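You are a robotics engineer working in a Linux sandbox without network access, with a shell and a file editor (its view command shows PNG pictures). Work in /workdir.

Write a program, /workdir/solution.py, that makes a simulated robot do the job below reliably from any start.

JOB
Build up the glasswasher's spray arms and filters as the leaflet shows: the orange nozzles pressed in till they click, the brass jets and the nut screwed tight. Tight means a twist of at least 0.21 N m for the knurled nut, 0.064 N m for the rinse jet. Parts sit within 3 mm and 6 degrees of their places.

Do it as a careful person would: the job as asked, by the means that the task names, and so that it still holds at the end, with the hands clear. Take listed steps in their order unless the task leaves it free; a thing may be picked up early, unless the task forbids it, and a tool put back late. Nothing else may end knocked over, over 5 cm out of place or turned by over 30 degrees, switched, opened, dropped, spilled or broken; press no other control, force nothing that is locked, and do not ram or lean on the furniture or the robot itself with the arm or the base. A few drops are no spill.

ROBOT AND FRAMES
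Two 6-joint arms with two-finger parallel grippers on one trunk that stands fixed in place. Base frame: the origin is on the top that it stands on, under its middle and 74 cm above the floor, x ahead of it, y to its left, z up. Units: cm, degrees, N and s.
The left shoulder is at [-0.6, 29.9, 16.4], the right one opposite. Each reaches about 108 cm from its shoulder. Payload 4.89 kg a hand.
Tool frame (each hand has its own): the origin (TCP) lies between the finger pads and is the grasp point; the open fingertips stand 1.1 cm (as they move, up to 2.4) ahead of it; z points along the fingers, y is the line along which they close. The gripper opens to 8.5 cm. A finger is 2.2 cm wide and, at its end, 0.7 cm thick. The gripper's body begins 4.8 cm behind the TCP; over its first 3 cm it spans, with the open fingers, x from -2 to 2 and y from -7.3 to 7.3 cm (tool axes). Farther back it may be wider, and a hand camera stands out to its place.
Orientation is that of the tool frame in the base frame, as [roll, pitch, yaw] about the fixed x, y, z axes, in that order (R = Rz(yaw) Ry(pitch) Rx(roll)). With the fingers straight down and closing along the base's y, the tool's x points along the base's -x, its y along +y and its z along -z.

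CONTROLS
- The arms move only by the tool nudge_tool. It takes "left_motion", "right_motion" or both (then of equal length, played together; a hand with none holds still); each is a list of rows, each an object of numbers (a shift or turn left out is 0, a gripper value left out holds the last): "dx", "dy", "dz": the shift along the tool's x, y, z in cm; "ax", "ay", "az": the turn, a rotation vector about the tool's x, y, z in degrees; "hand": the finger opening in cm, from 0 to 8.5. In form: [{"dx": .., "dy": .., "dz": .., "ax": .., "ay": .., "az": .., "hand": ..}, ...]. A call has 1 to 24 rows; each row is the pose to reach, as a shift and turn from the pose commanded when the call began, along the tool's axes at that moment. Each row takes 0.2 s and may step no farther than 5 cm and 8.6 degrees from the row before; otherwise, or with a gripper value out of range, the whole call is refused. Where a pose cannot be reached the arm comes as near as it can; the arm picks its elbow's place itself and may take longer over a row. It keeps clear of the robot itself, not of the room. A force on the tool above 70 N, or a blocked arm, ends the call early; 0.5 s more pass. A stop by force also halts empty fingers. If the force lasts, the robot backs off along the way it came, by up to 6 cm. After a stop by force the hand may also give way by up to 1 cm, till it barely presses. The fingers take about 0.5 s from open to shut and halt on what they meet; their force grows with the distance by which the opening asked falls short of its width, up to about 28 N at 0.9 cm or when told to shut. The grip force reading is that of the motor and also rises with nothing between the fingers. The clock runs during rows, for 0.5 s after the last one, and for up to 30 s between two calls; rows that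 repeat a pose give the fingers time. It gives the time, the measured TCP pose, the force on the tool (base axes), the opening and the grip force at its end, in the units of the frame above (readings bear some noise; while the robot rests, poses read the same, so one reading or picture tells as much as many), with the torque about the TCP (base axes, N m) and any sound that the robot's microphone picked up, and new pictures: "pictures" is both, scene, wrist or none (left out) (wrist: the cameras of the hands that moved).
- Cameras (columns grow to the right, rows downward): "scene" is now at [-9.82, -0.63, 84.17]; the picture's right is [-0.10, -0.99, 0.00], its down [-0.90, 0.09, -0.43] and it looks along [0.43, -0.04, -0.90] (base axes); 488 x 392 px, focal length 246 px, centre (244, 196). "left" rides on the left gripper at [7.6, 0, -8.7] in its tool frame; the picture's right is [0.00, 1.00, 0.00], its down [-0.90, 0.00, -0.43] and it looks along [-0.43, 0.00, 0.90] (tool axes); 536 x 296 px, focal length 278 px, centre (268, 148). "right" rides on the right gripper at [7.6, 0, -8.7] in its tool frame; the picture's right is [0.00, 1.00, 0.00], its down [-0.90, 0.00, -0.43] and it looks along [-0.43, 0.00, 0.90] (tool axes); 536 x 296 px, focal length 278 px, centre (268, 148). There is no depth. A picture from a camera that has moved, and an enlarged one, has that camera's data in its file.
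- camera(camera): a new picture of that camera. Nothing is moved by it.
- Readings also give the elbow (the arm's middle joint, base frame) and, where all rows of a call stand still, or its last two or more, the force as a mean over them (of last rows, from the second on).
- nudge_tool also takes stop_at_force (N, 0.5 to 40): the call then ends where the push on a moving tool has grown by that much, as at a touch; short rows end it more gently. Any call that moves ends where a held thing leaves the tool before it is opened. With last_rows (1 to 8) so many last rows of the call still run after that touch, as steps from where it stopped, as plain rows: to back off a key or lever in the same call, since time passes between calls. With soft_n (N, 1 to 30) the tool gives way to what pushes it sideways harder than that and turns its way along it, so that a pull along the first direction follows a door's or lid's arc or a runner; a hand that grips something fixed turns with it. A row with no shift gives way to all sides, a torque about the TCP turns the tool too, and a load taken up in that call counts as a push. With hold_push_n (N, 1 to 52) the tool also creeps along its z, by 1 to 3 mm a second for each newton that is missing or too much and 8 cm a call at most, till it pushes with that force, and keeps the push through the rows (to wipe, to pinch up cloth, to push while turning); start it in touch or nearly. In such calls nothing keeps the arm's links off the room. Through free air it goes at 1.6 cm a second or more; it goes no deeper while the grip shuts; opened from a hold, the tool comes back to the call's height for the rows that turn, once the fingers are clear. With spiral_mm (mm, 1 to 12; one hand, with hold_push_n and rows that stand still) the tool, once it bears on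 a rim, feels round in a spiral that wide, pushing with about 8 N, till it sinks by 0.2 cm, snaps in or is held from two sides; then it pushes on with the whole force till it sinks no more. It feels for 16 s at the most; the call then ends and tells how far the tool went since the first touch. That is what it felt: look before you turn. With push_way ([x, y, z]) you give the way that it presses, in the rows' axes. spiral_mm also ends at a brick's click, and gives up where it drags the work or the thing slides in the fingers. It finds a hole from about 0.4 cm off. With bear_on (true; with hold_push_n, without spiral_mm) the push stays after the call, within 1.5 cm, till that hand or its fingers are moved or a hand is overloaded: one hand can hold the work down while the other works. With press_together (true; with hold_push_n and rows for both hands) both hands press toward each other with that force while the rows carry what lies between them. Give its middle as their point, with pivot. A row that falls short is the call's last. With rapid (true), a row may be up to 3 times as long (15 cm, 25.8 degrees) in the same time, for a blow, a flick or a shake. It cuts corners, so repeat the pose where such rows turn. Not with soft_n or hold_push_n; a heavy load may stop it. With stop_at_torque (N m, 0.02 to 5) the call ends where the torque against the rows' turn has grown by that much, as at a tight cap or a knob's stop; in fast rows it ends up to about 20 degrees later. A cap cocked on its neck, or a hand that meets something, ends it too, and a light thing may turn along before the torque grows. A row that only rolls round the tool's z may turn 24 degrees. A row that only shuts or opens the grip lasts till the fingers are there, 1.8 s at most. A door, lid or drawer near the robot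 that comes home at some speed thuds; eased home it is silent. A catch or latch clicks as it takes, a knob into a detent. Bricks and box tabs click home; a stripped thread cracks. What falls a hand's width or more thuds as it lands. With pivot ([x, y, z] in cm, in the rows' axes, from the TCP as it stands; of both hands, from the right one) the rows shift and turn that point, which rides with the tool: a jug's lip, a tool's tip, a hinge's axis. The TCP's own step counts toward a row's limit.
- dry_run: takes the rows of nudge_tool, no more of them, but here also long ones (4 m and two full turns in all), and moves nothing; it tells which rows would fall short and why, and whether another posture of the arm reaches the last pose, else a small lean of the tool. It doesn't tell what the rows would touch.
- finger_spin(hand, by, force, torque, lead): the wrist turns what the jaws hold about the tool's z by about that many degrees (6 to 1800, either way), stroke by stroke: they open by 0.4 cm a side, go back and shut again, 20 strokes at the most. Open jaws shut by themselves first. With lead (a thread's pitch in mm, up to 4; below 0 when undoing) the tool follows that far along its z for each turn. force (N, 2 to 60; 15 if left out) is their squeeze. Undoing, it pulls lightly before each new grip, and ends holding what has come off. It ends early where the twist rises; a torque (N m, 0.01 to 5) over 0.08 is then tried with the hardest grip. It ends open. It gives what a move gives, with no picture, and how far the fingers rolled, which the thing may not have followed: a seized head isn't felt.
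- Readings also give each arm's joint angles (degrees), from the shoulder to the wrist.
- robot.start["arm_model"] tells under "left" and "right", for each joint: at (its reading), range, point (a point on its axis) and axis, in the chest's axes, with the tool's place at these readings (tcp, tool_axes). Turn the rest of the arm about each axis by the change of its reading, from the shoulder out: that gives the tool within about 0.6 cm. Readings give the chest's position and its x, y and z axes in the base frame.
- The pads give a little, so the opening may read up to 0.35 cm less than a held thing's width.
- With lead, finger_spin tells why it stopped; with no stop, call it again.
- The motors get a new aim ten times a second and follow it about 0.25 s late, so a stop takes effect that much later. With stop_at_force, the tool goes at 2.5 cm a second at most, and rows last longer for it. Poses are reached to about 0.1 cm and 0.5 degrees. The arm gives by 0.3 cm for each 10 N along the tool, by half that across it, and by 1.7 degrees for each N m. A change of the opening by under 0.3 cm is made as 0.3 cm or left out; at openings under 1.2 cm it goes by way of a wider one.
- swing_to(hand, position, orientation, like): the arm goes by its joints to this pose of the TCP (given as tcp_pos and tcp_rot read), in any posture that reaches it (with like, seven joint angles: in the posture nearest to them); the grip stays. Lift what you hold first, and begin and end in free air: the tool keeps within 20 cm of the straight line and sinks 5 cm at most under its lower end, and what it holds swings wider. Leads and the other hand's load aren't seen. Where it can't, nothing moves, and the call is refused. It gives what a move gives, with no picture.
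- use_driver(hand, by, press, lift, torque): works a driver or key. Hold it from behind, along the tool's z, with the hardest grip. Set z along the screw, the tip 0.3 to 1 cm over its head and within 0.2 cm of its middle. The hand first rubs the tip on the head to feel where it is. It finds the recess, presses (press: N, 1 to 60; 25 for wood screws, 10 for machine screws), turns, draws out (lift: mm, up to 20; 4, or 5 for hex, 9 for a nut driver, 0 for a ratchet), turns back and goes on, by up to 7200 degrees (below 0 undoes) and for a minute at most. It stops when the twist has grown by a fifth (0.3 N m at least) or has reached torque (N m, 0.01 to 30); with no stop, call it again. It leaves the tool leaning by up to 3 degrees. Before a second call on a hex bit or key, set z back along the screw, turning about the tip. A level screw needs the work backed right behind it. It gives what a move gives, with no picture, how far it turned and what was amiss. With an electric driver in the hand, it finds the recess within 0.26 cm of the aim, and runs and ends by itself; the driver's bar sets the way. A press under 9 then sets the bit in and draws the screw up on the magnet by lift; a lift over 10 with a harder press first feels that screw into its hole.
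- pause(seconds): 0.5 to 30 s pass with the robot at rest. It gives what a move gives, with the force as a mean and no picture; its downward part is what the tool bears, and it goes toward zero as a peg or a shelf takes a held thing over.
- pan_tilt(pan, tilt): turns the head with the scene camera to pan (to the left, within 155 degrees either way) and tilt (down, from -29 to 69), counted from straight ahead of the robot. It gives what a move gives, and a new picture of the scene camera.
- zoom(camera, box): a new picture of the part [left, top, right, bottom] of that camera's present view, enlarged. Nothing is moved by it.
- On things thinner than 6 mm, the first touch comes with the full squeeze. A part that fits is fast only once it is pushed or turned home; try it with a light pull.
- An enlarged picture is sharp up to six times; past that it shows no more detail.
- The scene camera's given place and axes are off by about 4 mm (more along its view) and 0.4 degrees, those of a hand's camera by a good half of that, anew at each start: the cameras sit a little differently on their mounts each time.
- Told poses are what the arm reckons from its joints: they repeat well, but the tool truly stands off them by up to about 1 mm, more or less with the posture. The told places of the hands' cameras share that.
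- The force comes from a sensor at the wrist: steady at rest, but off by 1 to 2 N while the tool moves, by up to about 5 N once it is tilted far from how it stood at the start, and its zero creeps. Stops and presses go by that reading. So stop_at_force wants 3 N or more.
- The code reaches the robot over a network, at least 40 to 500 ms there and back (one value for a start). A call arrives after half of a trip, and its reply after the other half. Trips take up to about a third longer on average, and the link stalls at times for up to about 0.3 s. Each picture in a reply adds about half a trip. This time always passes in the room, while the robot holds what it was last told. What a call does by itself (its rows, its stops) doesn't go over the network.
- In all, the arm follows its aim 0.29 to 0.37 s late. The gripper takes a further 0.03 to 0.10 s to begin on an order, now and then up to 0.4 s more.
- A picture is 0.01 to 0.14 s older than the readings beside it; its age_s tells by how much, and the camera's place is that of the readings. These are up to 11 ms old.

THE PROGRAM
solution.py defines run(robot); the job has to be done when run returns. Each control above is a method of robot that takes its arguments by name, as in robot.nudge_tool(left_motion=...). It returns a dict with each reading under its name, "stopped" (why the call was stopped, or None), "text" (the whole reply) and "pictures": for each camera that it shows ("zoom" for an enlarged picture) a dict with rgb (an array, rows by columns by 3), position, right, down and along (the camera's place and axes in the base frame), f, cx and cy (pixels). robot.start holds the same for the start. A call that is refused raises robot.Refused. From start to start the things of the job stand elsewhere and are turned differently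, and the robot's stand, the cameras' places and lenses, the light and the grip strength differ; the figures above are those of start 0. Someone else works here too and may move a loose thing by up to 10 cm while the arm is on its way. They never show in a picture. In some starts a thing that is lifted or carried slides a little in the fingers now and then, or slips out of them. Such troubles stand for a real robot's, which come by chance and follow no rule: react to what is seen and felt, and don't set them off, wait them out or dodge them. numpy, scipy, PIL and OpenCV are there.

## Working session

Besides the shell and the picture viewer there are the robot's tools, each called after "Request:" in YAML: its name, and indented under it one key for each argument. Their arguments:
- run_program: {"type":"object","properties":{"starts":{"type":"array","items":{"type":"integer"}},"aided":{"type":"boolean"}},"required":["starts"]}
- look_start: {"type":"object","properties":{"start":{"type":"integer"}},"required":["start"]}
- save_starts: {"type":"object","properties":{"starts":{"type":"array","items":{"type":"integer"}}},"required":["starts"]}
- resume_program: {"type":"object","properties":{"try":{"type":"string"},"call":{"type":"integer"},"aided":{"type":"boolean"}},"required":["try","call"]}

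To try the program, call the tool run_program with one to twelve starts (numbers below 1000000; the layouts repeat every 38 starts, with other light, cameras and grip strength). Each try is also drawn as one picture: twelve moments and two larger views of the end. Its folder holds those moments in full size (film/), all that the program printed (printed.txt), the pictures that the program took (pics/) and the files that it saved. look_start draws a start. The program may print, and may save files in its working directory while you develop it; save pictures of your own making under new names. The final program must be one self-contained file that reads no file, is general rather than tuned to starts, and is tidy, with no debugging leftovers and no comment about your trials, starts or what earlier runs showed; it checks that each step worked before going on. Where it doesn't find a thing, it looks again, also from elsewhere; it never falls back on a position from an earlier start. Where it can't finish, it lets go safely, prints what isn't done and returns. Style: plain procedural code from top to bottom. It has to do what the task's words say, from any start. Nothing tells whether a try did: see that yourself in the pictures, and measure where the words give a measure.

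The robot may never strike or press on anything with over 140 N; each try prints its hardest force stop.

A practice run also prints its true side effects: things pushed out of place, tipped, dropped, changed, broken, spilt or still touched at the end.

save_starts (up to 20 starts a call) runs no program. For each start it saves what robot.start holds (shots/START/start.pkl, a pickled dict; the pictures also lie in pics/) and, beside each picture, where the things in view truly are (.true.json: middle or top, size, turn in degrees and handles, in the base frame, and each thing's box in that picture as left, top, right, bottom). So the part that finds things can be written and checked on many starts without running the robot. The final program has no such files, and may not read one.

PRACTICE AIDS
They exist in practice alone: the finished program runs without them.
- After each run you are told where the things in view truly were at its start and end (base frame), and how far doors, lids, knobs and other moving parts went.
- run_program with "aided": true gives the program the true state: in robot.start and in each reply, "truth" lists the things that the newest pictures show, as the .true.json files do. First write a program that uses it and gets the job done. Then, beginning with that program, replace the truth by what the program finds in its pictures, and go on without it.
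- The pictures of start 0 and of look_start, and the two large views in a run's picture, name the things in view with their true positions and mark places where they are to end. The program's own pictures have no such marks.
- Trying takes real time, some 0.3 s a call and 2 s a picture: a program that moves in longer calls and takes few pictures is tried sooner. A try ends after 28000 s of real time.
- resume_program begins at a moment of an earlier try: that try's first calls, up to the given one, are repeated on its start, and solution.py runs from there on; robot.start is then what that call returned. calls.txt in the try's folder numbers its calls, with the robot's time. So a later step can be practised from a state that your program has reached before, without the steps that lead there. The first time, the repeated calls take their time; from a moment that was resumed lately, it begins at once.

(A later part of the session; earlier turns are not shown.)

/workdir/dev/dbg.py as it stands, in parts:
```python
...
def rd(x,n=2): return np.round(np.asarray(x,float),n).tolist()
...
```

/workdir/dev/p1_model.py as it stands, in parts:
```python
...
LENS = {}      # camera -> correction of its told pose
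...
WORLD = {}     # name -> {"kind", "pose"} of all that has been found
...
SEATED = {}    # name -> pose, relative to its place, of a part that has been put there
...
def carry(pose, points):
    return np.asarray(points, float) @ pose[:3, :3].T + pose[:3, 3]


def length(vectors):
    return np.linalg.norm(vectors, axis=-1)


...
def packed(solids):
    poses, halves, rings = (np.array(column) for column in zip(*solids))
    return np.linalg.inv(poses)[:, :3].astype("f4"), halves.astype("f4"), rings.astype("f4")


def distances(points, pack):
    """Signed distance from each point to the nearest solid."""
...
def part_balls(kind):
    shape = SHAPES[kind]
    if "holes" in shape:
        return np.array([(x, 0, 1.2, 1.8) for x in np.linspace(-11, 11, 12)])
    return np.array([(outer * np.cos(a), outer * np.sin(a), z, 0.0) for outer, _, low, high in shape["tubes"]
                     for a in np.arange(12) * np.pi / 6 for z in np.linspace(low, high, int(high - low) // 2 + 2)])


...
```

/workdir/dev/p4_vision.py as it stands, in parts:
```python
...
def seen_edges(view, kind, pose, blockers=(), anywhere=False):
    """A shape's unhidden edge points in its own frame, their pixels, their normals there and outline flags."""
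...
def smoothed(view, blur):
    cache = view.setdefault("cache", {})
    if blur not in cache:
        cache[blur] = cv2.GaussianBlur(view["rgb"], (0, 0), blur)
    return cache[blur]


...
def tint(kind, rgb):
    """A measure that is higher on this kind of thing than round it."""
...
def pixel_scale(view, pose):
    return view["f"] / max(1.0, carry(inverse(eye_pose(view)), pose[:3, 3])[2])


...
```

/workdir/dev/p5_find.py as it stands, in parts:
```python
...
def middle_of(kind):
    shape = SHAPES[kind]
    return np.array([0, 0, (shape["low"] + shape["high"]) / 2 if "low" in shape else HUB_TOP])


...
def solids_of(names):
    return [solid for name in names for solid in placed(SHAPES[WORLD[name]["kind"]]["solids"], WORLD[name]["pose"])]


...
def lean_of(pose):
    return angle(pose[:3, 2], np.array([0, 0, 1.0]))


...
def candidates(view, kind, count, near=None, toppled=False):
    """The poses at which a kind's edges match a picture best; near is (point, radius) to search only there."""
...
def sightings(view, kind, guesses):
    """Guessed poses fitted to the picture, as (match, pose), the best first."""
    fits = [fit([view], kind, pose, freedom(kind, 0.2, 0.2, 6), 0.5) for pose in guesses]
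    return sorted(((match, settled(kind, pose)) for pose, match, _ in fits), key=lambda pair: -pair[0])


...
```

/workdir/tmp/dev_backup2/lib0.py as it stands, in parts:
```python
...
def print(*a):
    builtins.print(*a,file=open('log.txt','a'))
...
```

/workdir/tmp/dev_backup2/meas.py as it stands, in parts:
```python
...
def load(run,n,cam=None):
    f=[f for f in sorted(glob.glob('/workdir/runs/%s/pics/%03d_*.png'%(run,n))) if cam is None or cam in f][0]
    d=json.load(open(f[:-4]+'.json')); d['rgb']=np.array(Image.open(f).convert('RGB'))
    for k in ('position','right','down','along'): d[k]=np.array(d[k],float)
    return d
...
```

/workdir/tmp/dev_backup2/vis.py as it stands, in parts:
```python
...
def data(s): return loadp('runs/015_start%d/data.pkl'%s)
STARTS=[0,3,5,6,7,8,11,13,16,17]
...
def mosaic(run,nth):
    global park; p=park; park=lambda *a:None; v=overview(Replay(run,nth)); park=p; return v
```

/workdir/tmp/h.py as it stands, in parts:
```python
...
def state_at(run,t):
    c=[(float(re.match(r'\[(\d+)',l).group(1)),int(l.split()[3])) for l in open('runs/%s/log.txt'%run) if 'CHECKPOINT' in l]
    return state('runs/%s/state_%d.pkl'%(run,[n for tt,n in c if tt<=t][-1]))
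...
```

```bash
cd /workdir; cat > tmp/n.py <<'EOF'
__name__='x'; exec(open('tmp/h.py').read())
def truth(s): return json.load(open(glob.glob('runs/0%s_start%d/truth.json'%('09' if s<10 else '10',s))[0]))
def feats(view,kind,pose):
    pts,px,n,fl=seen_edges(view,kind,pose); k=pixel_scale(view,pose); im=smoothed(view,1.0)
    at=lambda p:cv2.remap(im,p[None].astype('f4'),None,cv2.INTER_LINEAR)[0]
    i,o=at(px[fl]-.2*k*n[fl]),at(px[fl]+.25*k*n[fl]); d=tint(kind,i[None])[0]-tint(kind,o[None])[0]
    others=solids_of([x for x in WORLD if x in SEATED or x in('plate','leaflet')])
    pen=distances(carry(pose,part_balls(kind)[:,:3]),packed(others)).min()
    return (d>.1).mean(),np.median(d),np.median(i.max(1)),pen
out=[]
def go(tag,s,v):
    T=truth(s)
    for kind in ('knurled nut','spacer sleeve'):
        if kind in SEATED: continue
        c=[np.array(t['centre']) for t in T if t['name']==kind][0]; o=[np.array(t['centre']) for t in T if t['name'] in ('knurled nut','spacer sleeve') and t['name']!=kind][0]
        S=sightings(v,kind,candidates(v,kind,10,None,True)); got=False
        for m,p in S:
            pl=carry(p,middle_of(kind)); lab='TRUE' if length((pl-c)[:2])<.7 else 'other' if length((pl-o)[:2])<1.3 else 'false'
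            if m>.62 and not(lab=='TRUE' and got): out.append((kind[:5],lab,tag,rd(pl,1),round(lean_of(p)),round(m,2),rd(feats(v,kind,p))))
            got|=lab=='TRUE'
        if not got: out.append((kind[:5],'MISSED',tag,rd(c,1)))
for s in STARTS:
    W,L=pickle.load(open('tmp/world%d.pkl'%s,'rb')); WORLD.clear(); WORLD.update(W); LENS.clear(); LENS.update(L); SEATED.clear(); go('a%d'%s,s,data(s)['scene'])
for s,t,n in ((7,1650,2),(18,1660,2),(18,1690,3),(0,1300,2),(3,1100,3),(11,500,1),(16,700,1)):
    state_at('030_start%d'%s,t); go('b%d'%s,s,mosaic('030_start%d'%s,n))
for o in sorted(out,key=lambda o:o[:2]): print(*o)
EOF
python3 tmp/n.py
```

```text
knurl MISSED b18 [15.3, -24.0, 1.2]
knurl TRUE a0 [17.0, -18.9, 2.2] 175 0.82 [0.78, 0.53, 48.56, 7.3]
knurl TRUE a3 [19.6, -33.1, 2.1] 180 0.98 [1.0, 0.65, 34.82, 19.18]
knurl TRUE a5 [9.9, -19.3, 1.0] 175 0.89 [1.0, 0.48, 36.42, 14.28]
knurl TRUE a6 [10.3, -17.3, 1.0] 180 0.87 [0.81, 0.61, 27.6, 15.26]
knurl TRUE a7 [15.3, -21.7, 1.0] 173 0.79 [0.71, 0.39, 30.21, 8.17]
knurl TRUE a8 [26.1, -33.9, 2.1] 180 0.98 [1.0, 0.64, 31.95, 19.29]
knurl TRUE a11 [25.4, -28.6, 2.1] 180 0.98 [1.0, 0.8, 35.83, 14.13]
knurl TRUE a13 [14.3, -11.2, 1.0] 180 0.83 [0.7, 0.41, 46.59, 8.45]
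knurl TRUE a16 [14.1, -26.1, 1.0] 180 0.91 [0.87, 0.49, 30.88, 15.03]
knurl TRUE a17 [11.2, -21.2, 1.0] 175 0.9 [1.0, 0.53, 37.85, 17.2]
knurl TRUE b7 [15.2, -21.8, 1.0] 180 0.82 [0.83, 0.38, 30.18, 8.24]
knurl TRUE b18 [15.3, -24.3, 1.0] 180 0.79 [0.85, 0.48, 27.96, 13.03]
knurl TRUE b0 [17.0, -18.8, 2.2] 175 0.84 [0.82, 0.56, 45.69, 7.16]
knurl TRUE b3 [19.6, -33.0, 2.1] 180 0.97 [1.0, 0.7, 34.31, 19.1]
knurl TRUE b11 [25.4, -28.6, 2.1] 180 0.98 [1.0, 0.79, 35.45, 14.21]
knurl TRUE b16 [14.1, -26.0, 1.0] 180 0.89 [0.89, 0.49, 30.9, 14.99]
knurl false a0 [20.8, -38.4, 1.6] 90 0.74 [0.97, 0.86, 7.02, 25.56]
knurl false a0 [34.3, 2.8, 6.2] 90 0.72 [0.72, 0.71, 70.43, -0.44]
knurl false a0 [35.2, 2.8, 6.2] 90 0.7 [0.69, 0.61, 113.6, -0.0]
knurl false a0 [30.5, 1.1, 6.2] 90 0.65 [0.62, 0.32, 65.81, -1.54]
knurl false a3 [41.8, -38.3, 1.7] 84 0.76 [0.95, 0.86, 12.97, 18.21]
knurl false a3 [42.0, -38.1, 1.5] 95 0.75 [0.97, 0.81, 28.88, 17.68]
knurl false a3 [33.2, 2.3, 6.2] 90 0.75 [0.74, 0.22, 45.91, -1.54]
knurl false a3 [42.5, -38.5, 1.0] 174 0.72 [0.85, 0.87, 21.96, 17.89]
knurl false a3 [32.9, -0.3, 6.2] 90 0.7 [0.68, 0.35, 42.21, -1.54]
knurl false a5 [41.5, -17.6, 2.8] 90 0.78 [0.88, 0.5, 61.31, 3.41]
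knurl false a5 [37.1, 1.2, 6.2] 90 0.78 [0.7, 0.54, 63.86, -0.18]
knurl false a5 [35.3, -38.9, 1.6] 90 0.75 [1.0, 0.73, 9.59, 22.67]
knurl false a5 [36.0, -38.8, 1.0] 172 0.71 [0.85, 0.84, 16.74, 22.06]
knurl false a5 [38.1, 1.2, 6.2] 90 0.69 [0.72, 0.53, 120.61, -0.0]
knurl false a6 [48.7, -28.2, 1.5] 97 0.79 [0.89, 0.75, 20.3, 11.96]
knurl false a6 [37.0, 6.6, 6.1] 90 0.75 [0.66, 0.55, 56.12, -0.1]
knurl false a6 [49.7, -26.9, 1.0] 180 0.71 [0.8, 1.0, 19.82, 10.39]
knurl false a6 [49.3, -28.0, 1.0] 180 0.69 [0.78, 0.86, 11.39, 11.52]
knurl false a6 [49.0, -26.6, 1.6] 90 0.65 [0.87, 0.88, 22.34, 10.07]
knurl false a7 [41.4, -22.9, 2.7] 90 0.85 [0.86, 0.4, 72.07, 3.63]
knurl false a7 [35.7, -39.3, 2.7] 90 0.79 [1.0, 1.15, 5.77, 19.0]
knurl false a7 [56.2, -40.6, 1.0] 175 0.78 [0.78, 0.15, 97.63, 16.61]
knurl false a7 [33.4, -2.8, 6.2] 90 0.76 [0.69, 0.37, 42.63, -1.54]
knurl false a7 [35.9, -40.5, 1.5] 96 0.73 [0.8, 0.67, 6.61, 19.94]
knurl false a7 [36.2, -39.3, 2.7] 90 0.72 [0.92, 0.84, 19.85, 18.69]
knurl false a8 [50.9, -31.5, 1.6] 90 0.75 [0.92, 1.09, 7.26, 10.45]
knurl false a8 [7.7, -2.0, 1.5] 95 0.74 [0.86, 0.79, 33.63, 15.0]
knurl false a8 [38.0, 1.2, 6.2] 90 0.72 [0.67, 0.46, 106.71, 0.0]
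knurl false a8 [51.4, -30.7, 1.6] 90 0.72 [0.9, 1.22, 11.0, 9.23]
knurl false a8 [37.0, 1.2, 6.2] 90 0.72 [0.69, 0.5, 49.82, -0.21]
knurl false a11 [36.9, 1.3, 6.1] 90 0.75 [0.64, 0.48, 47.85, -0.3]
knurl false a11 [37.9, 1.3, 6.1] 90 0.73 [0.72, 0.4, 113.72, -0.0]
knurl false a11 [34.9, -40.2, 1.6] 90 0.69 [0.87, 1.0, 4.08, 23.67]
knurl false a13 [36.8, -23.7, 2.7] 98 0.77 [1.0, 0.89, 14.09, 9.36]
knurl false a13 [37.2, -22.9, 2.8] 90 0.76 [0.95, 1.07, 9.96, 8.24]
knurl false a13 [7.7, -2.0, 1.6] 90 0.73 [0.83, 0.75, 50.08, 14.98]
knurl false a13 [33.2, 2.2, 6.2] 90 0.66 [0.58, 0.43, 64.37, -1.54]
knurl false a13 [32.4, -0.4, 6.2] 90 0.62 [0.72, 0.97, 43.45, -1.41]
knurl false a16 [33.0, -40.8, 1.6] 90 0.76 [0.97, 0.93, 7.01, 22.49]
knurl false a16 [33.1, -40.8, 1.6] 90 0.73 [0.97, 0.93, 7.05, 22.45]
knurl false a16 [33.0, 2.2, 6.2] 90 0.71 [0.55, 0.72, 46.71, -1.54]
knurl false a16 [46.8, -30.8, 1.0] 180 0.71 [0.57, 0.2, 102.5, 8.39]
knurl false a16 [36.4, 1.2, 6.2] 90 0.69 [0.66, 0.45, 53.65, -0.59]
knurl false a16 [37.8, 1.1, 6.2] 90 0.67 [0.7, 0.55, 94.4, -0.0]
knurl false a16 [32.6, -0.4, 6.2] 90 0.67 [0.69, 0.98, 38.92, -1.54]
knurl false a17 [37.3, 6.6, 6.2] 90 0.8 [0.7, 0.71, 86.11, -0.0]
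knurl false a17 [46.4, -32.6, 1.6] 90 0.8 [0.95, 0.89, 24.78, 15.88]
knurl false a17 [47.1, -33.0, 1.0] 180 0.79 [0.91, 0.9, 23.12, 16.24]
knurl false a17 [36.5, -9.0, 2.7] 96 0.78 [0.56, 1.02, 59.07, 0.0]
knurl false a17 [30.6, -9.0, 2.7] 95 0.72 [0.56, 1.01, 58.73, -0.01]
knurl false a17 [45.9, -33.4, 1.0] 180 0.69 [0.87, 0.62, 8.75, 16.61]
knurl false a17 [35.1, -9.1, 2.6] 96 0.69 [0.56, 1.11, 54.83, 0.0]
knurl false a17 [32.5, 4.6, 6.2] 90 0.69 [0.69, 0.91, 37.84, -1.39]
knurl false a17 [45.8, -33.1, 1.6] 90 0.64 [1.0, 0.88, 5.42, 16.58]
knurl false b7 [32.3, -2.1, 6.2] 90 0.79 [0.73, 0.71, 59.93, -1.39]
knurl false b7 [30.9, -2.0, 6.2] 90 0.78 [0.82, 0.55, 63.05, -0.93]
knurl false b7 [31.0, -6.7, 6.2] 90 0.78 [0.7, 0.85, 55.18, -0.44]
knurl false b7 [28.4, 6.2, 6.2] 90 0.75 [0.78, 1.14, 17.9, -0.3]
knurl false b7 [30.0, -2.1, 6.2] 90 0.74 [0.77, 0.63, 52.72, -0.42]
knurl false b7 [32.1, -2.6, 6.2] 90 0.72 [0.8, 0.72, 43.52, -1.39]
knurl false b7 [46.2, -2.3, 1.6] 90 0.7 [0.61, 0.49, 96.84, -0.05]
knurl false b7 [27.9, 6.7, 6.2] 90 0.68 [0.76, 0.75, 35.63, -0.33]
knurl false b18 [31.1, -1.1, 6.2] 90 0.88 [0.84, 1.03, 44.54, -0.83]
knurl false b18 [48.0, 3.5, 1.6] 90 0.87 [0.71, 0.77, 66.61, -1.52]
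knurl false b18 [32.4, -1.2, 6.2] 90 0.83 [0.89, 0.99, 52.67, -1.13]
knurl false b18 [30.0, -1.1, 6.2] 90 0.75 [0.81, 0.62, 49.78, -0.2]
knurl false b18 [31.8, 3.5, 6.2] 90 0.72 [0.72, 0.97, 55.37, -0.89]
knurl false b18 [33.0, 3.4, 6.2] 90 0.7 [0.59, 0.73, 70.16, -0.92]
knurl false b18 [30.2, 3.4, 6.2] 90 0.69 [0.78, 0.59, 63.28, -0.17]
knurl false b18 [47.8, -1.2, 1.6] 90 0.64 [0.65, 0.7, 98.44, -1.28]
knurl false b18 [46.4, -1.2, 1.6] 90 0.64 [0.65, 0.59, 95.56, -0.03]
knurl false b18 [31.1, -1.1, 6.2] 90 0.88 [0.84, 1.02, 44.54, -0.83]
knurl false b18 [48.0, 3.5, 1.6] 90 0.78 [0.71, 0.74, 74.4, -1.51]
knurl false b18 [32.4, -1.1, 6.2] 90 0.75 [0.89, 0.98, 53.04, -1.15]
knurl false b18 [46.4, 3.6, 1.6] 90 0.72 [0.73, 0.55, 90.24, -0.07]
knurl false b18 [30.2, 3.5, 6.2] 90 0.71 [0.8, 0.59, 62.99, -0.19]
knurl false b18 [33.0, 3.4, 6.2] 90 0.71 [0.59, 0.73, 70.2, -0.91]
knurl false b18 [31.8, 3.5, 6.2] 90 0.71 [0.7, 0.98, 56.26, -0.9]
knurl false b18 [30.1, -1.1, 6.2] 90 0.69 [0.81, 0.69, 48.63, -0.29]
knurl false b18 [46.4, -1.2, 1.6] 90 0.65 [0.65, 0.59, 94.97, -0.03]
knurl false b18 [47.8, -1.2, 1.6] 90 0.64 [0.65, 0.7, 97.81, -1.28]
knurl false b0 [26.1, 12.9, 6.2] 90 0.73 [0.78, 1.34, 16.42, -0.45]
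knurl false b0 [25.1, 12.9, 5.6] 171 0.7 [0.78, 0.62, 34.48, -0.58]
knurl false b0 [25.3, 13.2, 6.0] 97 0.67 [0.68, 1.07, 54.34, -0.33]
knurl false b0 [35.7, 2.2, 6.2] 90 0.65 [0.59, 0.49, 114.89, -0.0]
knurl false b0 [24.9, -9.4, 6.2] 90 0.63 [0.63, 0.61, 79.32, -0.14]
knurl false b3 [28.4, 11.3, 6.2] 90 0.76 [0.78, 0.96, 24.83, -0.42]
knurl false b3 [27.6, 11.8, 6.3] 84 0.72 [0.88, 0.94, 33.19, -0.24]
knurl false b11 [37.9, 1.3, 6.2] 90 0.73 [0.7, 0.41, 111.44, -0.0]
knurl false b11 [28.9, 10.0, 6.2] 90 0.72 [0.89, 1.17, 25.62, -0.4]
knurl false b11 [27.0, -10.3, 6.2] 90 0.69 [0.69, 0.67, 77.45, -0.16]
knurl false b16 [47.0, -30.7, 1.0] 174 0.72 [0.46, 0.09, 122.58, 8.3]
knurl false b16 [28.9, 10.4, 6.2] 90 0.7 [0.95, 0.89, 12.29, -0.38]
knurl false b16 [28.5, 11.2, 6.2] 90 0.65 [0.76, 1.12, 14.23, -0.44]
knurl false b16 [37.2, 1.0, 6.2] 90 0.63 [0.72, 0.5, 68.48, -0.07]
knurl false b16 [38.1, 1.1, 6.2] 90 0.62 [0.69, 0.49, 108.34, 0.0]
knurl other a0 [36.8, -37.3, 1.2] 172 0.76 [0.89, 0.69, 16.13, 18.99]
knurl other a0 [36.7, -37.2, 0.9] 107 0.7 [0.93, 0.65, 14.55, 19.05]
knurl other a3 [49.6, -24.3, 1.0] 180 0.82 [1.0, 1.02, 16.07, 2.88]
knurl other a3 [49.1, -24.1, 1.1] 101 0.8 [1.0, 1.0, 16.44, 2.68]
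knurl other a3 [48.7, -24.0, 1.1] 172 0.7 [0.98, 0.51, 27.0, 2.57]
knurl other a5 [24.9, -39.6, 1.0] 180 0.79 [0.91, 0.56, 19.09, 25.17]
knurl other a5 [25.0, -39.8, 1.6] 90 0.76 [0.89, 0.42, 28.77, 25.46]
knurl other a6 [35.8, -35.9, 1.0] 180 0.79 [0.98, 0.73, 15.03, 21.85]
knurl other a6 [35.3, -35.5, 1.5] 96 0.76 [0.97, 0.88, 10.39, 21.75]
knurl other a6 [35.7, -35.9, 1.6] 90 0.74 [0.85, 0.62, 29.06, 22.07]
knurl other a7 [38.1, -44.7, 0.9] 104 0.78 [0.96, 0.64, 14.39, 22.53]
knurl other a7 [38.3, -44.9, 1.0] 180 0.78 [0.91, 0.64, 15.59, 22.5]
knurl other a8 [33.2, -40.5, 1.0] 180 0.82 [0.93, 0.61, 18.62, 22.98]
knurl other a11 [40.3, -33.8, 2.1] 180 0.8 [1.0, 0.89, 17.81, 16.11]
knurl other a11 [39.8, -33.5, 2.2] 101 0.79 [0.98, 0.86, 17.83, 16.01]
knurl other a11 [39.7, -33.4, 2.7] 96 0.77 [0.97, 0.97, 13.97, 16.3]
knurl other a13 [40.0, -36.8, 1.6] 90 0.75 [0.87, 0.61, 34.82, 22.36]
knurl other a13 [40.4, -36.8, 1.0] 180 0.66 [0.96, 0.5, 27.99, 22.02]
knurl other a16 [32.7, -16.9, 2.1] 180 0.74 [1.0, 0.77, 17.13, 2.37]
knurl other b0 [37.0, -37.6, 1.6] 90 0.81 [0.87, 0.46, 37.42, 18.56]
knurl other b0 [36.9, -37.4, 1.0] 180 0.76 [0.91, 0.64, 17.99, 18.19]
knurl other b0 [36.4, -37.0, 1.6] 90 0.68 [0.92, 0.78, 9.93, 18.51]
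knurl other b3 [49.2, -24.2, 1.1] 105 0.84 [1.0, 1.04, 17.24, 2.69]
knurl other b3 [49.6, -24.3, 1.0] 180 0.78 [1.0, 1.04, 16.24, 2.87]
knurl other b3 [48.7, -23.9, 1.1] 175 0.71 [0.96, 0.47, 30.48, 2.47]
knurl other b3 [48.5, -23.9, 1.6] 90 0.7 [0.97, 1.22, 18.94, 2.38]
knurl other b3 [49.4, -23.6, 1.6] 90 0.68 [0.72, 0.93, 30.18, 2.2]
knurl other b11 [39.9, -33.5, 2.2] 103 0.79 [0.98, 0.9, 18.13, 16.73]
knurl other b11 [40.3, -33.8, 2.1] 180 0.78 [1.0, 0.92, 17.9, 16.67]
knurl other b11 [39.8, -33.4, 2.7] 95 0.76 [0.97, 1.05, 14.03, 16.98]
knurl other b16 [32.8, -17.0, 2.1] 180 0.8 [0.98, 0.77, 18.38, 2.41]
knurl other b16 [32.3, -16.7, 2.7] 96 0.74 [1.0, 0.86, 11.39, 2.5]
knurl other b16 [32.7, -17.0, 2.8] 90 0.7 [0.87, 0.53, 38.04, 2.36]
space TRUE a0 [37.0, -37.5, 1.1] 0 0.89 [0.7, 0.47, 36.33, 18.91]
space TRUE a3 [49.6, -24.4, 1.1] 0 0.9 [0.76, 0.95, 48.06, 2.81]
space TRUE a5 [25.0, -39.7, 1.1] 0 0.88 [0.74, 0.43, 28.85, 25.13]
space TRUE a6 [35.7, -35.9, 1.1] 0 0.87 [0.75, 0.6, 27.42, 21.78]
space TRUE a7 [38.3, -45.0, 1.1] 0 0.89 [0.76, 0.55, 27.55, 22.42]
space TRUE a8 [33.3, -40.5, 1.1] 0 0.89 [0.75, 0.53, 28.96, 22.9]
space TRUE a11 [40.2, -33.8, 2.3] 0 0.91 [0.76, 0.76, 37.29, 16.02]
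space TRUE a13 [40.0, -36.7, 1.5] 28 0.88 [0.75, 0.6, 34.13, 21.7]
space TRUE a16 [32.8, -16.9, 2.3] 0 0.89 [0.73, 0.5, 36.7, 2.31]
space TRUE a17 [25.8, -31.0, 2.0] 36 0.87 [0.72, 0.55, 26.22, 21.06]
space TRUE b0 [37.0, -37.5, 1.1] 0 0.89 [0.71, 0.45, 37.1, 18.12]
space TRUE b3 [49.6, -24.3, 1.1] 0 0.89 [0.76, 0.97, 46.79, 2.77]
space TRUE b11 [40.3, -33.8, 2.3] 0 0.91 [0.76, 0.75, 37.13, 16.6]
space TRUE b16 [32.8, -16.9, 2.3] 0 0.88 [0.73, 0.52, 38.99, 2.28]
space false a0 [43.8, -18.7, 2.8] 90 0.89 [0.63, 0.26, 78.22, 3.75]
space false a0 [44.0, -18.7, 2.8] 90 0.87 [0.54, 0.2, 89.45, 3.65]
space false a0 [42.6, -18.2, 2.8] 90 0.87 [0.61, 0.17, 78.09, 4.82]
space false a0 [42.8, -18.3, 2.8] 90 0.86 [0.58, 0.15, 78.13, 4.7]
space false a0 [46.4, -19.6, 1.6] 90 0.75 [0.77, 0.23, 78.06, 0.94]
space false a0 [46.4, -19.6, 1.6] 90 0.74 [0.84, 0.29, 79.19, 0.92]
space false a3 [41.5, -17.5, 2.8] 90 0.83 [0.49, 0.08, 85.3, 2.94]
space false a3 [41.5, -17.5, 2.8] 90 0.82 [0.5, 0.08, 86.41, 2.95]
space false a3 [41.4, -38.7, 1.9] 44 0.77 [0.99, 0.83, 8.11, 18.33]
space false a3 [49.1, -23.7, 1.6] 90 0.65 [0.93, 0.94, 25.3, 2.52]
space false a5 [41.6, -17.5, 2.8] 90 0.87 [0.55, 0.12, 73.23, 2.98]
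space false a5 [43.2, -18.1, 2.8] 90 0.8 [0.72, 0.48, 66.47, 3.54]
space false a5 [43.1, -18.1, 2.8] 90 0.79 [0.74, 0.46, 64.55, 3.53]
space false a5 [41.6, -17.4, 2.8] 85 0.77 [0.34, -0.01, 89.16, 2.93]
space false a5 [49.7, -6.4, 1.6] 90 0.68 [0.71, 0.45, 64.18, -2.06]
space false a5 [49.6, -6.4, 1.6] 90 0.65 [0.75, 0.36, 65.27, -1.97]
space false a6 [41.2, -12.2, 2.8] 90 0.9 [0.9, 0.29, 66.92, 2.76]
space false a6 [49.2, -27.2, 1.9] 46 0.75 [0.88, 1.06, 16.44, 10.45]
space false a6 [45.9, -25.1, 1.6] 90 0.64 [0.75, 0.38, 60.48, 9.0]
space false a6 [38.6, -9.2, 2.7] 85 0.64 [0.49, 0.04, 66.49, -0.02]
space false a6 [40.0, -9.2, 2.7] 84 0.62 [0.47, 0.01, 75.57, -0.03]
space false a7 [43.2, -23.6, 2.8] 90 0.78 [0.61, 0.41, 76.23, 3.76]
space false a7 [35.2, -4.5, 6.2] 90 0.76 [0.46, 0.06, 51.66, -1.18]
space false a7 [41.7, -22.7, 2.7] 84 0.75 [0.34, 0.02, 108.27, 3.07]
space false a7 [41.6, -22.7, 2.8] 84 0.75 [0.31, 0.01, 109.42, 3.07]
space false a7 [43.1, -23.5, 2.8] 90 0.71 [0.64, 0.47, 72.94, 3.84]
space false a7 [36.1, -38.8, 2.8] 90 0.69 [0.83, 0.55, 16.53, 18.67]
space false a7 [36.1, -38.8, 2.8] 90 0.68 [0.84, 0.71, 17.54, 18.66]
space false a8 [40.0, -17.5, 2.8] 90 0.83 [0.63, 0.15, 93.67, 2.94]
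space false a8 [40.2, -17.5, 2.8] 90 0.81 [0.59, 0.17, 87.04, 2.97]
space false a8 [47.5, -30.6, 1.6] 90 0.76 [0.76, 0.43, 35.44, 9.11]
space false a8 [51.5, -30.8, 1.8] 51 0.74 [0.85, 1.13, 8.1, 9.31]
space false a8 [41.3, -31.6, 3.0] 32 0.64 [0.65, 0.16, 78.67, 11.92]
space false a11 [41.6, -20.3, 2.8] 90 0.89 [0.87, 0.27, 80.07, 3.76]
space false a11 [41.6, -20.3, 2.8] 90 0.89 [0.86, 0.27, 81.77, 3.75]
space false a11 [43.2, -21.0, 2.8] 90 0.77 [0.9, 0.4, 72.84, 3.54]
space false a11 [43.3, -21.0, 2.8] 90 0.75 [0.88, 0.37, 74.92, 3.53]
space false a13 [41.6, -17.7, 2.9] 90 0.84 [0.62, 0.18, 117.79, 3.04]
space false a13 [42.9, -18.2, 2.9] 90 0.81 [0.65, 0.45, 85.08, 3.5]
space false a13 [43.1, -18.3, 2.9] 90 0.8 [0.63, 0.55, 85.69, 3.55]
space false a13 [41.7, -17.6, 2.9] 90 0.73 [0.39, -0.0, 127.58, 2.99]
space false a16 [41.3, -17.5, 2.8] 90 0.9 [0.52, 0.15, 67.32, 2.94]
space false a16 [41.3, -17.5, 2.8] 90 0.87 [0.52, 0.16, 67.16, 2.94]
space false a16 [42.5, -17.9, 2.8] 90 0.84 [0.63, 0.29, 62.79, 3.36]
space false a16 [42.6, -18.0, 2.8] 90 0.84 [0.63, 0.28, 62.58, 3.38]
space false a17 [45.8, -33.3, 1.9] 45 0.81 [0.99, 0.77, 10.84, 16.26]
space false a17 [36.6, -9.2, 2.7] 85 0.7 [0.49, 0.08, 62.73, 0.02]
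space false a17 [36.6, -9.2, 2.9] 85 0.7 [0.49, 0.08, 62.77, 0.0]
space false a17 [35.6, -9.2, 2.8] 85 0.67 [0.47, 0.06, 59.95, 0.0]
space false a17 [35.5, -9.2, 2.9] 85 0.67 [0.46, 0.06, 60.47, -0.01]
space false a17 [34.4, -9.2, 2.7] 85 0.64 [0.47, 0.06, 55.2, -0.01]
space false a17 [34.3, -9.2, 3.0] 85 0.64 [0.47, 0.06, 54.99, -0.03]
space false a17 [25.4, -31.6, 1.6] 90 0.63 [0.87, 0.36, 28.79, 21.8]
space false b0 [24.2, -8.9, 6.2] 90 0.75 [0.93, 0.65, 78.06, -0.16]
space false b0 [36.6, -36.7, 1.6] 90 0.68 [0.89, 0.53, 28.52, 18.06]
space false b0 [36.6, -36.7, 1.9] 84 0.66 [0.88, 0.58, 23.34, 18.05]
space false b3 [26.8, -10.6, 6.2] 90 0.84 [0.82, 0.61, 73.39, -0.16]
space false b3 [26.8, -10.6, 6.2] 90 0.81 [0.81, 0.6, 73.33, -0.17]
space false b3 [49.0, -23.6, 1.6] 90 0.67 [0.94, 0.87, 27.69, 2.2]
space false b11 [26.9, -10.5, 6.2] 90 0.85 [0.92, 0.75, 70.98, -0.11]
space false b11 [26.8, -10.6, 6.2] 90 0.83 [0.91, 0.72, 70.44, -0.15]
space false b11 [28.8, -11.2, 6.2] 90 0.76 [0.71, 0.7, 73.29, -0.01]
space false b11 [28.7, -11.1, 6.2] 90 0.72 [0.7, 0.71, 76.26, -0.0]
space false b16 [26.8, -10.7, 6.2] 90 0.81 [0.78, 0.59, 64.12, -0.15]
space false b16 [26.5, -10.6, 6.2] 90 0.79 [0.94, 0.51, 64.3, -0.16]
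space false b16 [28.8, -11.4, 6.2] 90 0.67 [0.59, 0.2, 75.07, -0.09]
space false b16 [28.8, -11.4, 6.2] 90 0.67 [0.58, 0.18, 75.04, -0.07]
space other a11 [24.9, -28.3, 3.0] 32 0.69 [0.74, 0.61, 36.45, 13.44]
space other b3 [19.3, -32.7, 2.8] 26 0.69 [0.7, 0.36, 34.6, 18.49]
space other b11 [25.0, -28.3, 2.8] 25 0.67 [0.76, 0.61, 35.17, 13.6]
```

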